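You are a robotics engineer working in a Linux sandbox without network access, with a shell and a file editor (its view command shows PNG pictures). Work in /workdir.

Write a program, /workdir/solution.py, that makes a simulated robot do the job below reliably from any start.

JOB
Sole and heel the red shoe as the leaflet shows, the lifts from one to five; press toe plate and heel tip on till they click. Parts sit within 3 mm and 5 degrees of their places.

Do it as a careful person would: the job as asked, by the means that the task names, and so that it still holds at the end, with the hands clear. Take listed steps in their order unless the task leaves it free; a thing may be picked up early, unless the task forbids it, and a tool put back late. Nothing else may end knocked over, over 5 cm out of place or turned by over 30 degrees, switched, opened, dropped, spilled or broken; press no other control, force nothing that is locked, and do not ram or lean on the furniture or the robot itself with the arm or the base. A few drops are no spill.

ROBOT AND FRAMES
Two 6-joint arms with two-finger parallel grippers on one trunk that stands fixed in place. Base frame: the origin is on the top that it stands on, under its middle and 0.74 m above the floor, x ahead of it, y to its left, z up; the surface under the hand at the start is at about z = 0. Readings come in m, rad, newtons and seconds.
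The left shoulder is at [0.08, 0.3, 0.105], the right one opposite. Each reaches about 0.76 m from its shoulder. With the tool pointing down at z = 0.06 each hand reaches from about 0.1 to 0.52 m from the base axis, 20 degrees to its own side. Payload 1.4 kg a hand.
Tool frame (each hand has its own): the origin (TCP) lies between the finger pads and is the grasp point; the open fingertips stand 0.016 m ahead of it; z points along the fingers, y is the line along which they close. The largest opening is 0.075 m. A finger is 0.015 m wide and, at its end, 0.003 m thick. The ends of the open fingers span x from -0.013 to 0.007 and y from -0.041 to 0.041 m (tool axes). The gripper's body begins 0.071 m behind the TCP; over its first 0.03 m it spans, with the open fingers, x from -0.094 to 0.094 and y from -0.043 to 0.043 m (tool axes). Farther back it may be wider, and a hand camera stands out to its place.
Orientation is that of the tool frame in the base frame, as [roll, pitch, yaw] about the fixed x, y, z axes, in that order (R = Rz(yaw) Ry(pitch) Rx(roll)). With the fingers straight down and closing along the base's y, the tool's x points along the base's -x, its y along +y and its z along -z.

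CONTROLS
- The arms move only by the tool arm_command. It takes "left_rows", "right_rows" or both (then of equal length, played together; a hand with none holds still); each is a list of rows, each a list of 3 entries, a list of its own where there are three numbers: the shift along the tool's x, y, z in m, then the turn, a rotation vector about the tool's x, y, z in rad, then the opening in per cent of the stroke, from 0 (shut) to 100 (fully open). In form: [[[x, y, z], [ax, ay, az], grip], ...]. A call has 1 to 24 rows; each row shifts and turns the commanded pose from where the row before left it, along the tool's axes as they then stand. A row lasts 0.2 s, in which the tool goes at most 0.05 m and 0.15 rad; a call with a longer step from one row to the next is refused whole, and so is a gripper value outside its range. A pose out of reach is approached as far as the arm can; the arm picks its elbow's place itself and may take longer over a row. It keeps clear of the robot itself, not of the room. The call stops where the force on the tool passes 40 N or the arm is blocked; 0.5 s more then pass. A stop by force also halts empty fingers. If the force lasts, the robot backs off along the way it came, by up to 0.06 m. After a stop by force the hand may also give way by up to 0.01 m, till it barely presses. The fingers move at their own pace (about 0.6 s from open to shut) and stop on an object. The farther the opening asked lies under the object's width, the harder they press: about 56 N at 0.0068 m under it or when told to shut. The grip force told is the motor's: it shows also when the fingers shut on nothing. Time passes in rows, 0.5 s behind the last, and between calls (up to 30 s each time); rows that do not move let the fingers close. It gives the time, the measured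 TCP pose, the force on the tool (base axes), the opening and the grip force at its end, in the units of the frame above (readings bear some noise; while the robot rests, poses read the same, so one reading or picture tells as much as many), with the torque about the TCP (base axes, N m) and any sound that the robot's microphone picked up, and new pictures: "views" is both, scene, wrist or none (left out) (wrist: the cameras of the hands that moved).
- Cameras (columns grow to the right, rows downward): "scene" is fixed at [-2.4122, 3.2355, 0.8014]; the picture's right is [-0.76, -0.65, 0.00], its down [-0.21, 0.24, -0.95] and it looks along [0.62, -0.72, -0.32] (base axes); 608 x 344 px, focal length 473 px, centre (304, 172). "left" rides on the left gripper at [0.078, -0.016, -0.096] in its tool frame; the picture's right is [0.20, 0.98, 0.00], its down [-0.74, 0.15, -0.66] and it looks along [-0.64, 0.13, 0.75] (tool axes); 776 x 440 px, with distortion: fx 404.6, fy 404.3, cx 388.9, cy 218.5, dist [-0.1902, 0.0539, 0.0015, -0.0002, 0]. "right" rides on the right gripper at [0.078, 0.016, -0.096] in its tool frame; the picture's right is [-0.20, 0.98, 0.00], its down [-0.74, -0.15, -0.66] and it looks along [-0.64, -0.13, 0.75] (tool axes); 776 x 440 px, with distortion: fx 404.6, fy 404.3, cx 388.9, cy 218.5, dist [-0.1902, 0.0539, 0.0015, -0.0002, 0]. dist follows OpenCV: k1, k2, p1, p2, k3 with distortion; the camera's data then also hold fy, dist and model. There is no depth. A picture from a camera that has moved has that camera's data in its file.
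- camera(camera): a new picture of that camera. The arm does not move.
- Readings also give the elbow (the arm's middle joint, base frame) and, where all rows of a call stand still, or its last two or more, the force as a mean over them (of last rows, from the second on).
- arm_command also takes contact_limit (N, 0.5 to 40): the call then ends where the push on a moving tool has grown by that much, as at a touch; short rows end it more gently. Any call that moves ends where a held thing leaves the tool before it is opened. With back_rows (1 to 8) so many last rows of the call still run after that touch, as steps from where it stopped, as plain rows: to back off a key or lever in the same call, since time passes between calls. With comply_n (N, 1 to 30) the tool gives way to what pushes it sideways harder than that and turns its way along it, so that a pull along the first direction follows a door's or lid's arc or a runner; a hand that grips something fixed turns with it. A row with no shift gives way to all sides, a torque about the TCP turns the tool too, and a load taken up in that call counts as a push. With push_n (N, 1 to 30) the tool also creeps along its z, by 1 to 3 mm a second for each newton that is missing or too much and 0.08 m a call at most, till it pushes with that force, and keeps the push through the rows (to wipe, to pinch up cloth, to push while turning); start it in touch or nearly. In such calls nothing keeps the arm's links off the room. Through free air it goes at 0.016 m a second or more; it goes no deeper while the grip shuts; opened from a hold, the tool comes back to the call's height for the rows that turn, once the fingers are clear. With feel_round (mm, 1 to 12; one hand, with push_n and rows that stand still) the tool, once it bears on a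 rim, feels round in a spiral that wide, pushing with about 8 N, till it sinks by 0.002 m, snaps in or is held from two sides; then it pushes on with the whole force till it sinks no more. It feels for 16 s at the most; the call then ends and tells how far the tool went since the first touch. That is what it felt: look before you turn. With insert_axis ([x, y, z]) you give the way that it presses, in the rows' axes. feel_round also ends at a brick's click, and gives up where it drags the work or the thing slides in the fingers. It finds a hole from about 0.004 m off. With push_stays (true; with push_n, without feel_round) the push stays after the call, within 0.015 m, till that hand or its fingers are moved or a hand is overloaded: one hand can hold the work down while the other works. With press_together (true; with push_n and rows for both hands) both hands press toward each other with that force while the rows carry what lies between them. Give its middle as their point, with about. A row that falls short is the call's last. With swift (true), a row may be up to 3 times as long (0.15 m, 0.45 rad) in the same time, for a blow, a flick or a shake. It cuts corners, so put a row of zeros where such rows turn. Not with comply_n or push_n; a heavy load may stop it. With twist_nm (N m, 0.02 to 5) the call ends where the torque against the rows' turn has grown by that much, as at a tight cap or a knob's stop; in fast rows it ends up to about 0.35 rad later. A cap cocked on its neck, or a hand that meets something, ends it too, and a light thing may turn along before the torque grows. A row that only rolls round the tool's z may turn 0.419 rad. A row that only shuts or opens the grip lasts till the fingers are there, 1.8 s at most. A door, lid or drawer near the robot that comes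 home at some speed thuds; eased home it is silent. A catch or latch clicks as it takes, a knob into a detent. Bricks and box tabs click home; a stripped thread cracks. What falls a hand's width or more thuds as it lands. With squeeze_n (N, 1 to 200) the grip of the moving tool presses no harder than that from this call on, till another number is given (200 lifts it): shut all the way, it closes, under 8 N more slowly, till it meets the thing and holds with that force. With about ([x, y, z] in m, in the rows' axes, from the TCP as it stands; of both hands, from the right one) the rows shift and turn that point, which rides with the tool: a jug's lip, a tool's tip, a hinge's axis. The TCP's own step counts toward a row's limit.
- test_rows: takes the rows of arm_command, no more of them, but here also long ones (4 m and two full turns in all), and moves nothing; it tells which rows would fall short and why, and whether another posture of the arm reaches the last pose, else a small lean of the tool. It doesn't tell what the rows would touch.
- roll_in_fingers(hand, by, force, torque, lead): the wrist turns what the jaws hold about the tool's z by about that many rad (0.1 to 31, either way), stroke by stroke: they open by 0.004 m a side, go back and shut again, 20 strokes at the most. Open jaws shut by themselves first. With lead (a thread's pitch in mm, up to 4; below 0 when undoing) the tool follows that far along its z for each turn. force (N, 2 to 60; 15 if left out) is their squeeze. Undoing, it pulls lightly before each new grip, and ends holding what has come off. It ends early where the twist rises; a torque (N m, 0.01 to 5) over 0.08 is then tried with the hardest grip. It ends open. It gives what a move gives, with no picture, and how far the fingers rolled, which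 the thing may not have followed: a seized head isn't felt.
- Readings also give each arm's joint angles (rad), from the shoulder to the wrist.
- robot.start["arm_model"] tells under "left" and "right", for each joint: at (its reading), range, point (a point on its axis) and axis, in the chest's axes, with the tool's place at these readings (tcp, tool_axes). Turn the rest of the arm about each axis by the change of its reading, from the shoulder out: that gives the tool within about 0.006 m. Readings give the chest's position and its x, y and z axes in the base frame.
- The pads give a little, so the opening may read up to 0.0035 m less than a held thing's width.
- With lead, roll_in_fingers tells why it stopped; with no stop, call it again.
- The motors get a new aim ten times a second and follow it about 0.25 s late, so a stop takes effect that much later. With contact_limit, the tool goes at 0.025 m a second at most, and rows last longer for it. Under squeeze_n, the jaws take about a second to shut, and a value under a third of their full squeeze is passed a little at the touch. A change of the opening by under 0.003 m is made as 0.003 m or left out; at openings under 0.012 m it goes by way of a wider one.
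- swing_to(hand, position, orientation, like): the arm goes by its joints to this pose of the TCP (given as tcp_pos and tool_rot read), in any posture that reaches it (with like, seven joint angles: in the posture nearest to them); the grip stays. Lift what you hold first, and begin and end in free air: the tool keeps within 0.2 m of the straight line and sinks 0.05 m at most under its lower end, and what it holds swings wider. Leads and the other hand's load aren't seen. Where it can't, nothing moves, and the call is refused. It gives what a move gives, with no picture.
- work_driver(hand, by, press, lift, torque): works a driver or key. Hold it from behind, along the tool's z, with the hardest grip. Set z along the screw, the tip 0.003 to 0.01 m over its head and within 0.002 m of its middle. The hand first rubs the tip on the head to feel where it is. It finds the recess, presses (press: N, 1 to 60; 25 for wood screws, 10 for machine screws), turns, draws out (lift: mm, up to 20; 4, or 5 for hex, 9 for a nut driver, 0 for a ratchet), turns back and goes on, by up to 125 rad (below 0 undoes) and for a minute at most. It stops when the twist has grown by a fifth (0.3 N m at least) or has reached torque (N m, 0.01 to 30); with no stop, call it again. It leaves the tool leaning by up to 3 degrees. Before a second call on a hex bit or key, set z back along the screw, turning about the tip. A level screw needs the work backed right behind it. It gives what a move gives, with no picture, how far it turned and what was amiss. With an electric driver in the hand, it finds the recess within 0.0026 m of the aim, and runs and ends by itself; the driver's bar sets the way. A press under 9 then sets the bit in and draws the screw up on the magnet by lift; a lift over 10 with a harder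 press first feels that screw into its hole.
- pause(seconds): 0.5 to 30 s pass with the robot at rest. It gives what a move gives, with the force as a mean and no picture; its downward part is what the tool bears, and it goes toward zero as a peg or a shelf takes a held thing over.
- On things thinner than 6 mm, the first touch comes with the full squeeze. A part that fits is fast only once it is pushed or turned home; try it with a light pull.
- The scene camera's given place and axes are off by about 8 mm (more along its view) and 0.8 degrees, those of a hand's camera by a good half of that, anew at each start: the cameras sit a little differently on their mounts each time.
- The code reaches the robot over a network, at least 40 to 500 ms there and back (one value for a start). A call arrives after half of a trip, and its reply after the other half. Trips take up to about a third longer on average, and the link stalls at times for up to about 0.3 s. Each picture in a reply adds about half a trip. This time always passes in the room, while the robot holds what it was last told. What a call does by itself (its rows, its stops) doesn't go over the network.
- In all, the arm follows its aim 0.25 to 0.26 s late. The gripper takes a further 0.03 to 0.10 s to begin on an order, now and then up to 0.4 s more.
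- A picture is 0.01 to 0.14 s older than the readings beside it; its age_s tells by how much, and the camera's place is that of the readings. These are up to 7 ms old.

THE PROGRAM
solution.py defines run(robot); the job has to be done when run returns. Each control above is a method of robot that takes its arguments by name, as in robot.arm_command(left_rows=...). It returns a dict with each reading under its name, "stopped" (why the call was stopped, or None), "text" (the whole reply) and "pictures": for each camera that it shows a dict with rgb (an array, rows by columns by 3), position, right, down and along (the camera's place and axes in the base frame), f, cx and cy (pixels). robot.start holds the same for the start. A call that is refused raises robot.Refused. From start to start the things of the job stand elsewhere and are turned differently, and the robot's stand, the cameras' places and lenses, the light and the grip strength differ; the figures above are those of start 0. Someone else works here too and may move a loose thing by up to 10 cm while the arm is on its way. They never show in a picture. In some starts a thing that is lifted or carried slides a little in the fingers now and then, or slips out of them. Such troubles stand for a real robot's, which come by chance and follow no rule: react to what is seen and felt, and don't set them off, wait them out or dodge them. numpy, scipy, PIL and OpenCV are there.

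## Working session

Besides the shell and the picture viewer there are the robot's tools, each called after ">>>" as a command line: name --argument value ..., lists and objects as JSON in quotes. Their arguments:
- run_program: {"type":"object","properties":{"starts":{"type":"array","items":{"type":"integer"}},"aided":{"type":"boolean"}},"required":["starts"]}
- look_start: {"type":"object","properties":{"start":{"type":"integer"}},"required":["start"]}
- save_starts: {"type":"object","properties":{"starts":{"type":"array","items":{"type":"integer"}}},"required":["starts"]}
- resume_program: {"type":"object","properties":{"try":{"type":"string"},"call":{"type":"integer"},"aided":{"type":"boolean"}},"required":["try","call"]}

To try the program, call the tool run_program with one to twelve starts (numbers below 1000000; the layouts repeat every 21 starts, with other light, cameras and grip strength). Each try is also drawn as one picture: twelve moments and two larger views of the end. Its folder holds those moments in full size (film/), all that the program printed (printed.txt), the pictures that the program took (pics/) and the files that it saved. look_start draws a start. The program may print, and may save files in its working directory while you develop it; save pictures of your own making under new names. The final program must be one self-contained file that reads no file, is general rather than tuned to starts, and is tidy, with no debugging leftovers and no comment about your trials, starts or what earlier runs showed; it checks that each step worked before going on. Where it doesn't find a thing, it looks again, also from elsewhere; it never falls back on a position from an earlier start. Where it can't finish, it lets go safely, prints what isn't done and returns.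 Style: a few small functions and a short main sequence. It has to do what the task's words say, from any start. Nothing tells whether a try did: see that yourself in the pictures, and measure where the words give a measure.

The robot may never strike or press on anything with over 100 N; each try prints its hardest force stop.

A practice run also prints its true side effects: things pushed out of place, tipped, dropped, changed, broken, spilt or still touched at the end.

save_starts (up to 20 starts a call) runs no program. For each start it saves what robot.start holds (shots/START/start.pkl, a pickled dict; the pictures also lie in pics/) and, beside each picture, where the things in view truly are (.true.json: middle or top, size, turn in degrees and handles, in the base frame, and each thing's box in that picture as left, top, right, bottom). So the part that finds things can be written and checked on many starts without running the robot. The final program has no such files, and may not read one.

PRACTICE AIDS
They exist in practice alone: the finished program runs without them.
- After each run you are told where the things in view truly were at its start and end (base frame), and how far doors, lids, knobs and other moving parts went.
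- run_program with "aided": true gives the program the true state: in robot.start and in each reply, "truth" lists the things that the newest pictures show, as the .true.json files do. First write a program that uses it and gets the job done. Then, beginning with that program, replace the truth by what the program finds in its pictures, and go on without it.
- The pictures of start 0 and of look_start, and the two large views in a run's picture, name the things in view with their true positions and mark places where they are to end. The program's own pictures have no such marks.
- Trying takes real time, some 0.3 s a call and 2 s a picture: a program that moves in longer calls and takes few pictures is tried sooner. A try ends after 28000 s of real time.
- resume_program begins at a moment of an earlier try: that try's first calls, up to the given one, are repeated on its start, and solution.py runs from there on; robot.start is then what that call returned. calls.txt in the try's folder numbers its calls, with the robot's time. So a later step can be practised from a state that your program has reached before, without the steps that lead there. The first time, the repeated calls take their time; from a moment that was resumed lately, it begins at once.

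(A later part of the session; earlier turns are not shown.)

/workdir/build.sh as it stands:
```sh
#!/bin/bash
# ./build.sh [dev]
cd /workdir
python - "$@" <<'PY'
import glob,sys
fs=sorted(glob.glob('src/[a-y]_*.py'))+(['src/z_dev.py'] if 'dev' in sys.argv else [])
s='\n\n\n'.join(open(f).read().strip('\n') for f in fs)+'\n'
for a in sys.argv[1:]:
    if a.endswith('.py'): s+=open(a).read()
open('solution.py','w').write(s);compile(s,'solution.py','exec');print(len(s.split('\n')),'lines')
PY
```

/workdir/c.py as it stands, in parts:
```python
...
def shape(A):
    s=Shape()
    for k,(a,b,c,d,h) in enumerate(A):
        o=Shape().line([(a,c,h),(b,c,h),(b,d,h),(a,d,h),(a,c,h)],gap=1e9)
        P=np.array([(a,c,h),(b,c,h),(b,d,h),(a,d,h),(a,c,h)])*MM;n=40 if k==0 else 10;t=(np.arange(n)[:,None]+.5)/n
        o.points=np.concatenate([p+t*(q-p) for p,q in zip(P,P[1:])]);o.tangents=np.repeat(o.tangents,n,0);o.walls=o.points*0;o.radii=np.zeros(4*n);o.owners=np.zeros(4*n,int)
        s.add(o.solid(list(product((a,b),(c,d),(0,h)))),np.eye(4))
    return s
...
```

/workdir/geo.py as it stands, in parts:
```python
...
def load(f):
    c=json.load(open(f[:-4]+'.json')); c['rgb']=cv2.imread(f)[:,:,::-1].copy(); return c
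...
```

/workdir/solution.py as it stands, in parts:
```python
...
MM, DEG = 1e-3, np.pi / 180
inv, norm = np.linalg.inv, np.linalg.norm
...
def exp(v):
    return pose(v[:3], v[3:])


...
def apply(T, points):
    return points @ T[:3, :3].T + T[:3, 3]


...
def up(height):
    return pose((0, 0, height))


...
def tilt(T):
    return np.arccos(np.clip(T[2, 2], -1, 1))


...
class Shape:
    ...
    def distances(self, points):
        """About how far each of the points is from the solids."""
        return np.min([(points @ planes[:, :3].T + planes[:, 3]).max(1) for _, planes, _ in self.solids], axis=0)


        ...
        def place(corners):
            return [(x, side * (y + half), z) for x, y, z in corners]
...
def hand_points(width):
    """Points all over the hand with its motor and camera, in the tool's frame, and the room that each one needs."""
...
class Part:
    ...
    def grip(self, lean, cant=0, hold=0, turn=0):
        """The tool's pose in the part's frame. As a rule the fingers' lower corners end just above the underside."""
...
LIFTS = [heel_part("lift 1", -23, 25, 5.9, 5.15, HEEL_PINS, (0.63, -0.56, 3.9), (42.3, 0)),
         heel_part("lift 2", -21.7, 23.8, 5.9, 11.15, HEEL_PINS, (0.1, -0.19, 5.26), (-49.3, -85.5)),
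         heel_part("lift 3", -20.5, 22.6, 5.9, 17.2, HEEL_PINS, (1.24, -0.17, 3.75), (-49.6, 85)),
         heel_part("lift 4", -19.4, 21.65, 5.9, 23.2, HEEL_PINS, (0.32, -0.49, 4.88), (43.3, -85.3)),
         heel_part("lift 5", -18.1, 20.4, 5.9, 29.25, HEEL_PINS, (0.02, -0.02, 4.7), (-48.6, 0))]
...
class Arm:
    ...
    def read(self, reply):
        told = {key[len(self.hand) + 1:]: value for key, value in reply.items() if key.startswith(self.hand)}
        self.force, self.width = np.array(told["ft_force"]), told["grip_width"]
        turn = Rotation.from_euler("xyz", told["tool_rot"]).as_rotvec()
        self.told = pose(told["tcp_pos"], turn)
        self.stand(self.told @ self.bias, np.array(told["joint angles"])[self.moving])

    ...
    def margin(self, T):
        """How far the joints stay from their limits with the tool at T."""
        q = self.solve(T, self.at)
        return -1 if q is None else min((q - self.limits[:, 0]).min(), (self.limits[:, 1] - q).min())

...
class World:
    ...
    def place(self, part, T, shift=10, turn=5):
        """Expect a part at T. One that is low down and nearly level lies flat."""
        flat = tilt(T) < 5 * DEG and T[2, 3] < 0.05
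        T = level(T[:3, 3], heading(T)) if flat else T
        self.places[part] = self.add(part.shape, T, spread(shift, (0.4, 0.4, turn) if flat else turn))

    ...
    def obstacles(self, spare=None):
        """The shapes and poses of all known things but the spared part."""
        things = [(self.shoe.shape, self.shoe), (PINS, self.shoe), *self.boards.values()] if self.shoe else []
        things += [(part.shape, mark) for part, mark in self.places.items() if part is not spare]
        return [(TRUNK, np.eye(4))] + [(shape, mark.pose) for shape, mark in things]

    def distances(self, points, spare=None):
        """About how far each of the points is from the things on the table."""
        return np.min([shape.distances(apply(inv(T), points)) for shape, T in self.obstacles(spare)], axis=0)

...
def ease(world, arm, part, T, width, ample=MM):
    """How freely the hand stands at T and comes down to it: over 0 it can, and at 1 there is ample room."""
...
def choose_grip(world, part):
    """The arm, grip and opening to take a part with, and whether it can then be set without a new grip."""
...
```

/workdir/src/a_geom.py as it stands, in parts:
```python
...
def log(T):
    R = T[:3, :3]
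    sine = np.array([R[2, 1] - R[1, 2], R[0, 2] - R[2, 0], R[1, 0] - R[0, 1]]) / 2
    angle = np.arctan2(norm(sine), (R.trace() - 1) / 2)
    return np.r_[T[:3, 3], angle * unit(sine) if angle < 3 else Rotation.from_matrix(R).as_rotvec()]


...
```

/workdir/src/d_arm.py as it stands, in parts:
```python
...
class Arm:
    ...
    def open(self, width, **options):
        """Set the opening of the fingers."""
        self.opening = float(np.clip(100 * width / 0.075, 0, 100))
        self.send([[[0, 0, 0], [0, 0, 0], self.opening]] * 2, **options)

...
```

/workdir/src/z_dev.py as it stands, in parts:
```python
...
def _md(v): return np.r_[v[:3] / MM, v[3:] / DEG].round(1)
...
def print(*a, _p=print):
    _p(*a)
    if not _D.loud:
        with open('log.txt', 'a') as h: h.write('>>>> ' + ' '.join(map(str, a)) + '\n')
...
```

```bash
cd /workdir; python - <<'P'
import glob,re,numpy as np
for d in sorted(glob.glob('runs/04[07]_start*')+glob.glob('runs/05[36]_start*')):
    zs=[];zb=[]
    for l in open(d+'/log.txt',errors='ignore'):
        if ' grip ' in l or 'NO GRIP' in l:
            v=[float(x) for x in re.findall(r'\[([^\[\]]*)\]\s*$',l)[0].split()]
            if abs(v[3])+abs(v[4])<2:
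                if v[2]<5: zs.append(v[2])
                elif 14<v[2]<24: zb.append(v[2]-20)
    print(d[5:],'table',np.round([min(zs),np.median(zs),max(zs)],1),'block',np.round([min(zb),np.median(zb),max(zb)],1))
P
awk -F'[][ ]' '$2>=574 && $2<=602' runs/056_start105/log.txt | cut -c1-190
python - <<'P'
import pickle,numpy as np
L=pickle.load(open('/workdir/runs/056_start105/log.pkl','rb'))
for i in range(586,602):
    n,kw,r=L[i]
    if n=='arm_command':
        rows=kw.get('right_rows') or kw.get('left_rows')
        print(i,{k:v for k,v in kw.items() if not k.endswith('rows') and k not in('views','insert_axis')},len(rows),np.round(np.sum([x[0] for x in rows],0),3),np.round(r['right_tcp_pos'],3),np.round(r['right_tool_rot'],2),np.round(r['right_ft_force'],0),np.round(r['right_joint angles'],2),[ (x['centre'],x.get('tilt')) for x in r.get('truth',[]) if x['name']=='heel lift' and abs(x['size'][1]-.046)<.001])
P
```

```text
040_start71 table [-1.7 -0.3  0.5] block [-2.2 -0.9  0.2]
040_start72 table [0.5 1.6 2.1] block [0.2 0.7 1.5]
040_start73 table [0.6 1.4 2.8] block [0.3 0.8 1.8]
040_start74 table [0.3 1.8 2.5] block [0.1 1.4 3.1]
040_start75 table [-0.1  1.1  1.6] block [0.2 0.7 2.2]
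040_start76 table [-0.4  1.2  1.9] block [-0.4  0.5  1.3]
040_start77 table [-0.8  0.5  1.4] block [-0.5 -0.1  1.1]
040_start78 table [-0.3  1.   1.9] block [-0.2  0.8  0.9]
047_start88 table [-1.4  0.   0.7] block [-1.4 -0.4  1.3]
047_start89 table [0.3 1.6 2.6] block [1.  1.7 2. ]
047_start90 table [-0.8  0.7  1.7] block [0.  0.3 1.1]
047_start91 table [0.5 2.4 3. ] block [1.  2.  3.2]
047_start92 table [-0.5  1.4  1.9] block [-0.2  0.5  1.6]
047_start93 table [0.3 1.5 2.3] block [-0.1  0.6  1. ]
047_start94 table [0.4 2.2 3.1] block [1.3 2.  3.4]
047_start95 table [-0.1  0.7  1.5] block [-0.3  0.5  1.5]
053_start100 table [-0.7  1.1  1.7] block [-0.3  0.3  1. ]
053_start101 table [-0.1  1.7  3.4] block [0.4 1.2 2.3]
053_start96 table [-0.3  0.2  1.5] block [-0.5  0.3  0.7]
053_start97 table [1.5 2.4 3.1] block [-1.6  1.9  2.6]
053_start98 table [-0.1  1.7  2.8] block [0.1 0.9 2.2]
[574 879s]   look r lift4:0.93/0.9/0.8 lift5:0.58/0.4/1.3 heelt:0.96/0.9/0.5 loc [ 0.2 -0.1 -0.2] F [-2.9 -2.1 -1.8] 
[574 879s] confirm lift 3
[576 887s]   look r lift5:0.61/0.4/1.3 heelt:0.98/1.0/0.7 lift3:0.63/0.5/1.0 loc [-0.2  0.5 -0.7] F [-6.6 -2.2 -1.4] 
[576 887s]    confirm -> <<run_path>.Arm object at 0x7f5f55e50410>
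[577 887s]   look r lift5:0.60/0.4/1.3 heelt:0.97/1.0/0.7 lift3:0.64/0.5/1.0 loc [-0.2  0.4 -0.6] F [-6.6 -2.2 -1.4] 
[577 887s] confirm lift 3 
[579 898s]   look r lift4:0.84/0.7/0.6 lift5:0.70/0.5/1.1 heelt:0.96/0.9/1.0 lift3:0.50/0.4/1.3 loc [ 0.9  0.3 -0.4] F [-6.6 -2.  -1.8] 
[581 903s]   look r lift4:0.87/0.8/0.5 lift5:0.62/0.4/1.2 heelt:0.92/0.8/1.0 lift3:0.76/0.5/1.0 loc [-0.4 -0.1 -0.3] F [-1.1 -0.9 -0.3] 
[581 903s]    confirm -> <<run_path>.Arm object at 0x7f5f55e50410>
[581 903s]   FOUND lift 3 1 [ 417.8 -152.9   16.9   28.5    9.5  -97.9] truth [0.431, -0.156, 0.022] 22
[581 903s] choose_grip lift 3
[581 903s]   NO GRIP [ 417.8 -152.9   16.9   28.5    9.5  -97.9]
[581 903s] rake lift 3
[581 903s] choose_stroke lift 3
[585 903s]   stroke right tilt 46 [ 0.41 -0.15  0.04] [-0.08  0.03  0.  ]
[589 924s]   look r lift4:0.77/0.4/1.2 heelt:0.97/1.0/0.9 loc [1.4 0.7 0.4] F [0.1 0.2 3. ] 
[591 926s]   look r lift4:0.77/0.5/1.1 lift5:0.60/0.3/0.7 heelt:0.97/0.9/0.9 loc [ 1.1  0.9 -0. ] F [-3.3 -1.4  1.2] 
[593 928s]   look r lift4:0.78/0.6/0.9 lift5:0.61/0.3/0.7 heelt:0.96/0.8/0.7 loc [0.6 0.7 0.1] F [-3.4 -0.9  0.8] 
[601 947s] confirm lift 4
586 {'squeeze_n': 10} 2 [0 0 0] [ 0.414 -0.183  0.104] [-3.1   0.04 -1.82] [-0. -0.  1.] [ 0.41  0.44  0.    1.36  1.28  1.56 -0.91] [([0.431, -0.156, 0.022], 22)]
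587 {} 24 [ 0.017  0.091 -0.005] [ 0.381 -0.147  0.113] [2.39 0.02 1.79] [4. 2. 2.] [ 0.38 -0.3   0.    2.38  0.32  1.69  1.67] [([0.431, -0.156, 0.022], 22)]
588 {} 1 [-0.004 -0.01   0.019] [ 0.388 -0.151  0.095] [2.28 0.02 1.76] [0. 0. 3.] [ 0.38 -0.3   0.    2.54  0.04  1.72  1.67] [([0.431, -0.156, 0.022], 22)]
590 {'contact_limit': 12} 3 [-0.004 -0.003  0.026] [ 0.406 -0.154  0.074] [2.28 0.03 1.75] [-3. -1.  1.] [ 0.35 -0.18  0.    2.54 -0.07  1.72  1.66] [([0.431, -0.156, 0.022], 22)]
592 {'contact_limit': 12} 2 [0.001 0.    0.02 ] [ 0.421 -0.15   0.061] [2.27 0.03 1.74] [-3. -1.  1.] [ 0.35 -0.08  0.    2.53 -0.17  1.72  1.66] [([0.431, -0.156, 0.022], 22)]
594 {'contact_limit': 12} 1 [0.    0.    0.004] [ 0.424 -0.149  0.059] [2.27 0.03 1.75] [-4. -2.  0.] [ 0.35 -0.06  0.    2.52 -0.18  1.72  1.66] [([0.431, -0.156, 0.022], 22)]
595 {'push_n': 5} 7 [0. 0. 0.] [ 0.432 -0.146  0.054] [2.23 0.03 1.75] [-1. -0.  6.] [ 0.35 -0.01  0.    2.54 -0.29  1.72  1.65] [([0.433, -0.155, 0.02], 18)]
596 {'push_n': 6} 24 [ 0.039 -0.041 -0.051] [ 0.38  -0.112  0.05 ] [ 2.11 -0.04  1.71] [ 4. -1.  6.] [ 0.58 -0.08  0.    2.77 -0.54  1.92  1.84] [([0.392, -0.125, 0.02], 18)]
597 {'push_n': 6} 7 [ 0.011 -0.012 -0.015] [ 0.362 -0.104  0.049] [ 2.1  -0.06  1.7 ] [ 4. -1.  8.] [ 0.66 -0.11  0.    2.81 -0.54  2.    1.92] [([0.376, -0.117, 0.02], 18)]
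598 {} 2 [ 0.     0.013 -0.007] [ 0.356 -0.104  0.052] [ 2.15 -0.04  1.71] [2. 1. 4.] [ 0.67 -0.18  0.    2.78 -0.39  1.99  1.91] [([0.367, -0.117, 0.02], 18)]
599 {} 5 [ 0.002 -0.012 -0.039] [ 0.31  -0.11   0.053] [2.26 0.02 1.75] [ 1. -2.  2.] [ 0.76 -0.4   0.    2.78 -0.03  2.02  1.96] [([0.322, -0.123, 0.02], 18)]
600 {} 16 [-0.092 -0.095 -0.164] [ 0.266 -0.297  0.214] [-3.1   0.27 -3.12] [ 0. -0. -4.] [ 0.05 -0.26  0.    1.68  1.46  1.62  0.03] [([0.32, -0.12, 0.022], 23)]
601 {} 2 [0 0 0] [ 0.266 -0.297  0.214] [-3.1   0.27 -3.12] [ 0.  0. -0.] [ 0.05 -0.26  0.    1.68  1.46  1.62  0.03] [([0.32, -0.12, 0.022], 23)]Traceback (most recent call last):
  File "<stdin>", line 10, in <module>
ValueError: min() iterable argument is empty
```

```bash
cd /workdir; ls runs/056_start105 | grep -a "^o5[789]\|^o60\|^state_5" | tr '\n' ' '; python - <<'P'
import cv2,numpy as np,glob
fs=[f for f in sorted(glob.glob('runs/056_start105/o5[789]*.jpg')+glob.glob('runs/056_start105/o60*.jpg')) if int(f[-7:-4])>=579]
print(fs)
ims=[cv2.imread(f) for f in fs[:6]]
cv2.imwrite('tmp/m.png',cv2.resize(np.vstack([np.hstack(ims[k:k+2]) for k in (0,2,4)]),None,fx=.8,fy=.8,interpolation=cv2.INTER_AREA))
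P
```

```text
o574.jpg o576.jpg o577.jpg o579.jpg o581.jpg o589.jpg o591.jpg o593.jpg o603.jpg o605.jpg o607.jpg o609.jpg state_517_pick.pkl state_530_insert.pkl state_546_fit_part.pkl state_550_pick.pkl state_55_insert.pkl ['runs/056_start105/o579.jpg', 'runs/056_start105/o581.jpg', 'runs/056_start105/o589.jpg', 'runs/056_start105/o591.jpg', 'runs/056_start105/o593.jpg', 'runs/056_start105/o603.jpg', 'runs/056_start105/o605.jpg', 'runs/056_start105/o607.jpg', 'runs/056_start105/o609.jpg']
```

View /workdir/tmp/m.png

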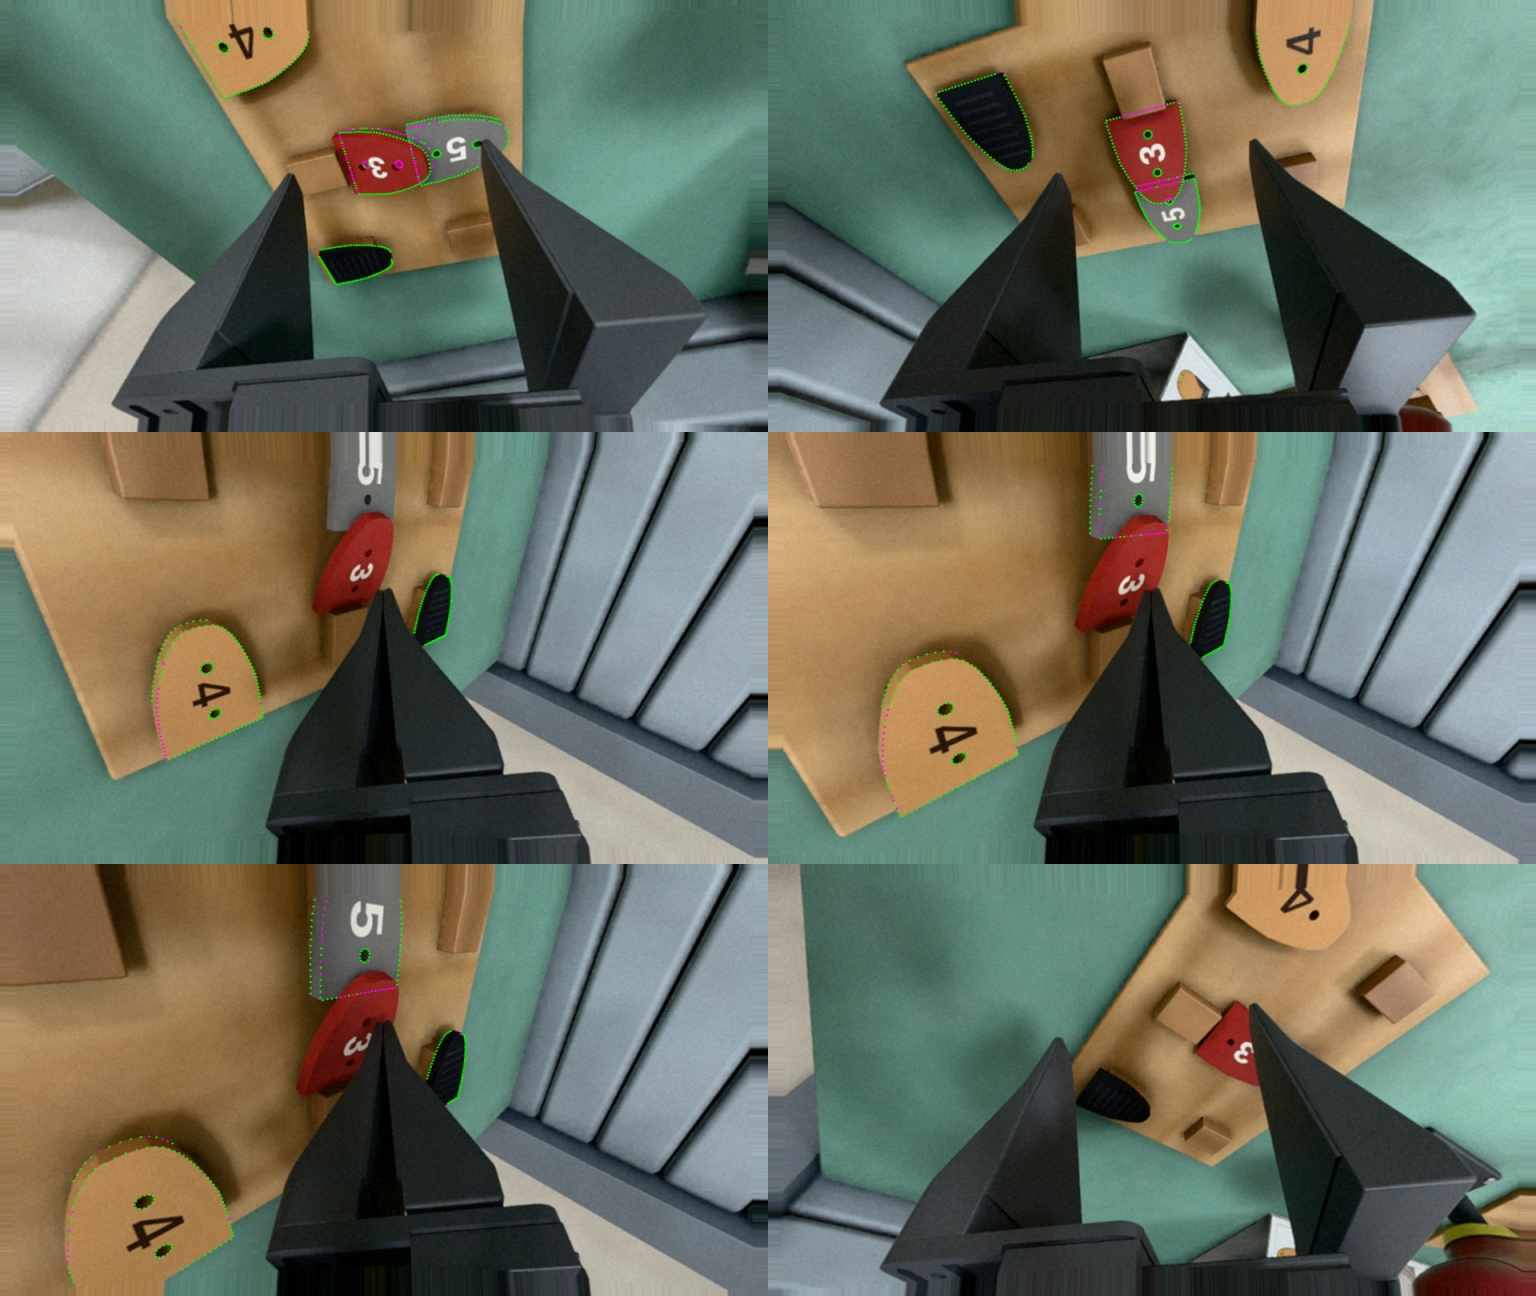

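```bash
cd /workdir; ./build.sh dev >/dev/null; cat > tmp/t105.py <<'P'
import runpy,numpy as np
G=runpy.run_path('solution.py'); g=G['run'].__globals__; globals().update(G)
class R:
    def test_rows(s,**k): return {'text':''}
w=G['_load'](R(),open('runs/056_start105/state_550_pick.pkl','rb').read())
p=LIFTS[2]
v=np.array([417.8,-152.9,16.9,28.5,9.5,-97.9]); T=exp(np.r_[v[:3]*MM,v[3:]*DEG])
w.place(p,T); print(T.round(3), tilt(T)/DEG)
o=apply(T,p.shape.points); print('z',o[:,2].min(),o[:,2].max(),'overlap',w.distances(o,p).min())
names=['trunk','shoe','pins']+['board']*len(w.boards)+[q.name for q in w.places if q is not p]
arm=w.right
for cant,turn,lean in product((0,13,-13),(0,np.pi),(15,-15,35,-25)):
    gr=p.grip(lean*DEG,cant*DEG,0,turn); A=T@gr.pose
    P,need=hand_points(round(gr.width+.006,3)); row=[]
    for h in (.0025,.015,.03):
        Q=apply(up(h)@A,P); d=[(sh.distances(apply(inv(B),Q))-need).min() for sh,B in w.obstacles(p)]
        row.append(f"{min(d)*1e3:6.1f} {names[int(np.argmin(d))]:9}")
    print(cant,round(turn),lean,'tilt',round(180-tilt(A)/DEG),'margin',round(arm.margin(A),2),*row,round(ease(w,arm,p,A,gr.width+.006),2))
print(choose_grip(w,p))
P
python tmp/t105.py 2>&1 | cut -c1-150
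```

```text
[[-0.12  0.96 -0.23  0.42]
 [-0.9  -0.2  -0.38 -0.15]
 [-0.41  0.16  0.9   0.02]
 [ 0.    0.    0.    1.  ]] 26.43344754268807
z 0.0012490354236941205 0.034731558651779765 overlap -0.003948751088854327
0 0 15 tilt 35 margin 0.92   -8.0 board       -3.1 board       11.9 board     -8.04
0 0 -15 tilt 25 margin 0.59   -7.8 board       -2.9 board       12.1 board     -7.79
0 0 35 tilt 50 margin 0.57   -7.6 board       -2.8 board       12.2 board     -7.6
0 0 -25 tilt 28 margin 0.31   -7.4 board       -3.0 board       12.0 board     -7.44
0 3 15 tilt 25 margin -0.69   -7.9 board       -2.7 board       12.3 board     -10.89
0 3 -15 tilt 35 margin -0.39   -7.9 board       -3.1 board       11.5 board     -6.55
0 3 35 tilt 34 margin -0.93   -7.4 board       -2.5 board       12.5 board     -14.34
0 3 -25 tilt 42 margin -0.32  -12.1 board       -6.8 lift 4      -2.2 lift 4    -5.56
13 0 15 tilt 45 margin 0.8   -9.8 board       -6.9 board        1.6 board     -9.84
13 0 -15 tilt 37 margin 0.7   -9.2 board       -6.2 board        1.4 board     -9.17
13 0 35 tilt 57 margin 0.45   -7.5 board       -6.8 board        1.2 board     -13.29
13 0 -25 tilt 39 margin 0.39   -8.5 board       -5.7 board        1.7 board     -8.48
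13 3 15 tilt 13 margin -0.54   -5.6 board       -1.5 board       13.5 board     -8.75
13 3 -15 tilt 27 margin -0.35   -5.9 board       -2.2 board       12.8 board     -5.96
13 3 35 tilt 28 margin -0.72   -5.9 board       -1.4 board       13.6 board     -11.33
13 3 -25 tilt 36 margin -0.31   -7.8 lift 4      -5.7 lift 4       3.1 lift 4    -5.42
-13 0 15 tilt 27 margin 1.06   -6.0 board       -1.8 board       13.1 board     -6.02
-13 0 -15 tilt 13 margin 0.47   -5.8 board       -1.6 board       13.4 board     -5.77
-13 0 35 tilt 46 margin 0.71   -5.9 board       -1.5 board       13.1 board     -5.85
-13 0 -25 tilt 19 margin 0.21   -6.3 board       -1.7 board       13.3 board     -6.28
-13 3 15 tilt 37 margin -0.83   -8.6 board       -6.1 board        1.5 board     -12.91
-13 3 -15 tilt 45 margin -0.39  -11.6 board       -8.2 board       -7.1 lift 4    -6.53
-13 3 35 tilt 43 margin -1.01  -10.6 board       -5.9 board        1.8 board     -15.44
-13 3 -25 tilt 50 margin -0.28  -11.7 board      -11.7 board       -9.0 board     -5.05
None
```

```bash
cd /workdir; cat >> tmp/t105.py <<'P'
print('----')
for b,(sh,m) in w.boards.items(): print(_md(log(m.pose)), np.round(sh.solids[0][2].min(0),3), [q.name for q,k in w.places.items() if k is m])
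for q,m in w.places.items(): print(q.name,_md(log(m.pose)))
gr=p.grip(15*DEG,0,0,0); A=T@gr.pose; P,need=hand_points(round(gr.width+.006,3)); Q=apply(up(.0025)@A,P)
for sh,m in w.boards.values():
    L=apply(inv(m.pose),Q)
    for k,(_,pl,c) in enumerate(sh.solids):
        d=(L@pl[:,:3].T+pl[:,3]).max(1)-need
        if d.min()<0.003: print(k,round(d.min()*1e3,1),Q[d.argmin()].round(3),P[d.argmin()].round(3),apply(m.pose,c).min(0).round(3),apply(m.pose,c).max(0).round(3))
P
python tmp/t105.py 2>&1 | sed -n '/----/,$p' | cut -c1-170; awk -F'[][ ]' '$2>=546 && $2<=575' runs/056_start105/log.txt | cut -c1-170
```

```text
----
[ 408.  -195.8   20.3    0.4   -0.4  -98.9] [-0.13 -0.12 -0.02] []
[213.8 452.9  27.6   0.2  -0.1 -74.2] [-0.07 -0.07 -0.03] []
lift 3 [ 417.8 -152.9   16.9   28.5    9.5  -97.9]
lift 4 [ 323.6 -184.    20.7   -0.2   -0.2  -99. ]
lift 5 [ 422.2 -107.4   20.    -0.    -0.2  -99. ]
heel tip [ 492.  -212.7   19.6   -0.2    0.7  -98.7]
0 -3.6 [ 0.41 -0.18  0.01] [ 0.01 -0.04  0.02] [ 0.28 -0.26 -0.  ] [ 0.55 -0.05  0.01]
5 -8.0 [ 0.41 -0.19  0.01] [ 0.01 -0.04  0.01] [ 0.39 -0.22  0.  ] [ 0.42 -0.18  0.02]
[546 840s]     check 0.65/1.3 False [ 0.2 -0.2  0.2  0.2 -0.   0.2]
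[546 840s]   inspected lift 2 True [ 0.2 -0.2  0.2  0.2 -0.   0.2] [-0.1 -0.4  0.2] yaw 0 tilt 0
[546 840s]    advance -> True
[546 840s] fit_part lift 3
[546 840s] advance lift 3
[546 840s] confirm lift 3
[549 848s]   look r lift3:0.81/0.7/1.4 lift5:0.86/0.8/0.8 heelt:0.96/0.9/0.8 loc [ 0.4 -0.7 -0.4] F [-6.8 -3.3 -3.1] 
[549 848s]    confirm -> <<run_path>.Arm object at 0x7f5f55e50410>
[549 848s] choose_grip lift 3
[550 848s]   grip right tilt 15 [ 0.1 -0.   0.   0.   0.  90. ] (np.float64(0.07020749999999999), False) at [ 506.5 -119.6   19.6    0.    -0.1  -99. ]
[550 848s] pick right lift 3  
[553 855s]   look r lift3:0.84/0.7/1.3 heelt:0.96/0.9/1.0 loc [ 0.1 -0.  -0.1] F [-9.  -3.8 -1.6] 
[555 858s]   look r lift3:0.83/0.7/1.3 heelt:0.95/0.9/1.0 loc [ 0.2 -0.5  0.5] F [8.4 3.  1.4] 
[558 860s]   look r lift3:0.82/0.7/1.3 heelt:0.95/0.9/1.0 loc [-0.1 -0.4  0.1] F [8.4 3.6 0.1] 
[560 862s]   look r lift3:0.82/0.7/1.3 heelt:0.95/0.9/1.0 loc [-0.3 -0.4 -0.3] F [3.2 1.3 0.6] 
[562 863s]   look r lift3:0.81/0.7/1.3 heelt:0.95/0.9/1.0 loc [0.2 0.  0.4] F [6.7 2.4 0.9] 
[564 864s]   look r lift3:0.82/0.7/1.3 heelt:0.95/0.9/1.0 loc [-0.  -0.1  0.2] F [8.  2.3 0.7] 
[567 868s]   look r heelt:0.96/0.9/1.0 loc [0.3 0.1 0.2] F [8.4 3.2 0.8] 
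[567 868s] set_down right
[567 868s] choose_berth right
[569 868s]   berth [ 200.  100.    0.    0.   -0. -100.]
[569 868s] INJECT lift 3 5 24
[570 874s]    !! None ['heard: thud']
[570 874s] recover
[572 876s] advance lift 3
[572 876s] seek lift 3
[574 879s]   look r lift4:0.93/0.9/0.8 lift5:0.58/0.4/1.3 heelt:0.96/0.9/0.5 loc [ 0.2 -0.1 -0.2] F [-2.9 -2.1 -1.8] 
[574 879s] confirm lift 3
```

```bash
cd /workdir; grep -a " grip \|NO GRIP" runs/056_start107/log.txt | head -20 | sed 's/\[ *[-0-9. ]*\] (np.float64([0-9.]*), /(/' | cut -c1-120; grep -a "stroke " runs/056_start107/log.txt | grep -av choose | cut -c1-100; python - <<'P'
import pickle,numpy as np
L=pickle.load(open('/workdir/runs/056_start107/log.pkl','rb'))
for i in list(range(708,732))+list(range(848,866)):
    n,kw,r=L[i]
    if n=='arm_command':
        h='right' if 'right_rows' in kw else 'left'; rows=kw[h+'_rows']
        print(i,h[0],{k:v for k,v in kw.items() if not k.endswith('rows') and k not in('views','insert_axis')},len(rows),np.round(r[h+'_tcp_pos'],3),np.round(r[h+'_ft_force'],0),[ (x['centre'],x.get('tilt')) for x in r.get('truth',[]) if x['name']=='rubber heel tip'])
P
```

```text
[44 66s]   grip left tilt 15 (True) at [ 291.7  488.6   27.4   -4.2    5.5 -104.4]
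[95 144s]   grip left tilt 15 (True) at [ 261.1  371.2   17.    -0.    -0.2 -102.8]
[131 180s]   grip left tilt 15 (True) at [ 389.4  435.6   24.6   -0.6   -0.  -101.8]
[185 227s]   grip left tilt 15 (False) at [ 250.7  312.1   17.7    0.2    0.2 -101.2]
[215 259s]   grip left tilt 21 (True) at [ 202.3  101.7   -1.4   -0.1    0.3 -179.8]
[239 300s]   grip left tilt 35 (False) at [223.3  79.5  -2.5  -0.    0.   18.3]
[282 365s]   grip left tilt 21 (True) at [ 200.   100.6   -1.    -0.1    0.1 -101.8]
[318 406s]   grip right tilt 15 (False) at [ 437.9 -194.7   18.6    0.3   -0.3  -96.4]
[346 446s]   grip left tilt 32 (True) at [199.2 121.8  -1.3   0.3  -0.4 -99.7]
[387 488s]   grip right tilt 15 (False) at [364.1 -94.   18.5   0.4  -0.6 -96.7]
[418 529s]   grip left tilt 15 (True) at [199.5 118.   -0.7   0.3  -0.3 -99.9]
[459 569s]   grip right tilt 25 (False) at [ 533.3 -114.3   17.6    0.1    0.   -96.5]
[497 620s]   grip left tilt 32 (True) at [201.7 121.7  -1.9   0.2  -0.4 -99.8]
[530 656s]   grip right tilt 15 (False) at [ 353.4 -186.5   18.5   -0.2   -0.1  -96.6]
[559 698s]   grip left tilt 32 (True) at [ 203.7  118.9   -1.4   -0.    -0.1 -100. ]
[600 739s]   grip right tilt 15 (False) at [ 448.5 -105.7   18.1    0.1   -0.1  -96.6]
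[633 784s]   grip left tilt 32 (True) at [ 201.6  119.1   -1.8   -0.    -0.1 -100.7]
[674 825s]   grip right tilt 15 (False) at [ 522.8 -207.7   17.8   -0.2    0.7  -96.2]
[707 869s]   NO GRIP [ 199.3  118.9   -3.2   -0.1   -0.  -100. ]
[734 934s]   NO GRIP [198.7 118.6  -3.7  -0.   -0.1 -99.8]
[713 869s]   stroke left tilt 32 [0.2  0.13 0.02] [ 0.01 -0.03  0.  ]
[754 934s]   stroke left tilt 24 [0.2  0.13 0.02] [ 0.01 -0.03  0.  ]
[804 999s]   stroke left tilt 18 [0.2  0.12 0.02] [ 0.01 -0.03  0.  ]
[826 1064s]   stroke left tilt 18 [0.2  0.13 0.02] [ 0.01 -0.03  0.  ]
[848 1126s]   stroke left tilt 5 [0.2  0.12 0.02] [ 0.01 -0.03  0.  ]
[870 1189s]   stroke left tilt 25 [0.2  0.12 0.02] [ 0.01 -0.03  0.  ]
[892 1252s]   stroke left tilt 22 [0.2  0.12 0.02] [ 0.01 -0.03  0.  ]
[918 1316s]   stroke left tilt 36 [0.2  0.12 0.02] [-0.01 -0.03  0.  ]
[940 1379s]   stroke left tilt 20 [0.2  0.11 0.02] [-0.01 -0.03  0.  ]
[962 1442s]   stroke left tilt 26 [0.2  0.11 0.02] [-0.01 -0.03  0.  ]
[985 1506s]   stroke left tilt 24 [0.2  0.12 0.02] [-0.01 -0.03  0.  ]
[1027 1573s]   stroke left tilt 20 [0.2  0.12 0.02] [ 0.01 -0.03  0.  ]
[1069 1641s]   stroke left tilt 30 [0.2  0.11 0.02] [ 0.01 -0.03  0.  ]
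[1091 1704s]   stroke left tilt 30 [0.2  0.12 0.02] [-0.01 -0.03  0.  ]
[1113 1770s]   stroke left tilt 18 [0.21 0.1  0.02] [-0.01 -0.03  0.  ]
714 l {'squeeze_n': 10} 2 [0.177 0.127 0.085] [-0.  0. -0.] [([0.205, 0.127, 0.003], 0)]
715 l {} 13 [0.206 0.157 0.08 ] [ 1. -1.  2.] [([0.205, 0.127, 0.003], 0)]
717 l {'contact_limit': 12} 3 [0.208 0.144 0.055] [0. 0. 1.] [([0.205, 0.127, 0.003], 0)]
719 l {'contact_limit': 12} 2 [0.209 0.133 0.038] [-0.  2.  2.] [([0.205, 0.127, 0.003], 0)]
721 l {'contact_limit': 12} 1 [0.21  0.13  0.035] [0. 2. 3.] [([0.205, 0.127, 0.003], 0)]
722 l {'push_n': 5} 7 [0.211 0.13  0.03 ] [-1.  2.  4.] [([0.205, 0.127, 0.003], 0)]
723 l {'push_n': 6} 16 [0.217 0.101 0.03 ] [-2.  8. 11.] [([0.206, 0.126, 0.003], 0)]
724 l {} 2 [0.219 0.094 0.044] [ 0. -1. -2.] [([0.206, 0.126, 0.003], 0)]
725 l {} 4 [0.215 0.108 0.078] [ 1. -1. -0.] [([0.206, 0.126, 0.003], 0)]
726 l {} 18 [0.237 0.397 0.216] [-2. -2. -2.] [([0.206, 0.126, 0.003], 0)]
727 l {} 2 [0.236 0.397 0.217] [1. 1. 1.] [([0.206, 0.126, 0.003], 0)]
728 l {} 15 [0.158 0.104 0.13 ] [-0. -0.  2.] [([0.206, 0.126, 0.003], 0)]
730 l {} 2 [0.177 0.125 0.083] [ 0. -2.  2.] [([0.206, 0.126, 0.003], 0)]
849 l {'squeeze_n': 10} 2 [0.196 0.139 0.081] [ 0.  0. -0.] [([0.206, 0.125, 0.003], 0)]
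850 l {} 5 [0.205 0.116 0.086] [-0.  1. -1.] [([0.206, 0.125, 0.003], 0)]
852 l {'contact_limit': 12} 3 [0.205 0.114 0.058] [ 1. -4.  0.] [([0.206, 0.125, 0.003], 0)]
854 l {'contact_limit': 12} 3 [0.206 0.113 0.04 ] [-0.  0.  1.] [([0.206, 0.125, 0.003], 0)]
856 l {'contact_limit': 12} 1 [0.207 0.113 0.032] [ 1. -0. -1.] [([0.206, 0.125, 0.003], 0)]
857 l {'push_n': 5} 7 [0.208 0.113 0.028] [-0. -2.  4.] [([0.206, 0.125, 0.003], 0)]
858 l {'push_n': 6} 16 [0.207 0.102 0.027] [-2.  7.  8.] [([0.206, 0.124, 0.003], 0)]
859 l {} 2 [0.212 0.079 0.038] [ 0. -3. -2.] [([0.206, 0.123, 0.003], 0)]
860 l {} 5 [0.214 0.06  0.075] [ 0.  1. -3.] [([0.206, 0.123, 0.003], 0)]
861 l {} 24 [0.236 0.397 0.216] [-0.  0. -2.] [([0.206, 0.123, 0.003], 0)]
862 l {} 2 [0.236 0.396 0.217] [2. 2. 2.] [([0.206, 0.123, 0.003], 0)]
863 l {} 15 [0.155 0.101 0.132] [-2.  1.  1.] [([0.206, 0.123, 0.003], 0)]
865 l {} 2 [0.179 0.126 0.081] [ 1. -2.  1.] [([0.206, 0.123, 0.003], 0)]
```

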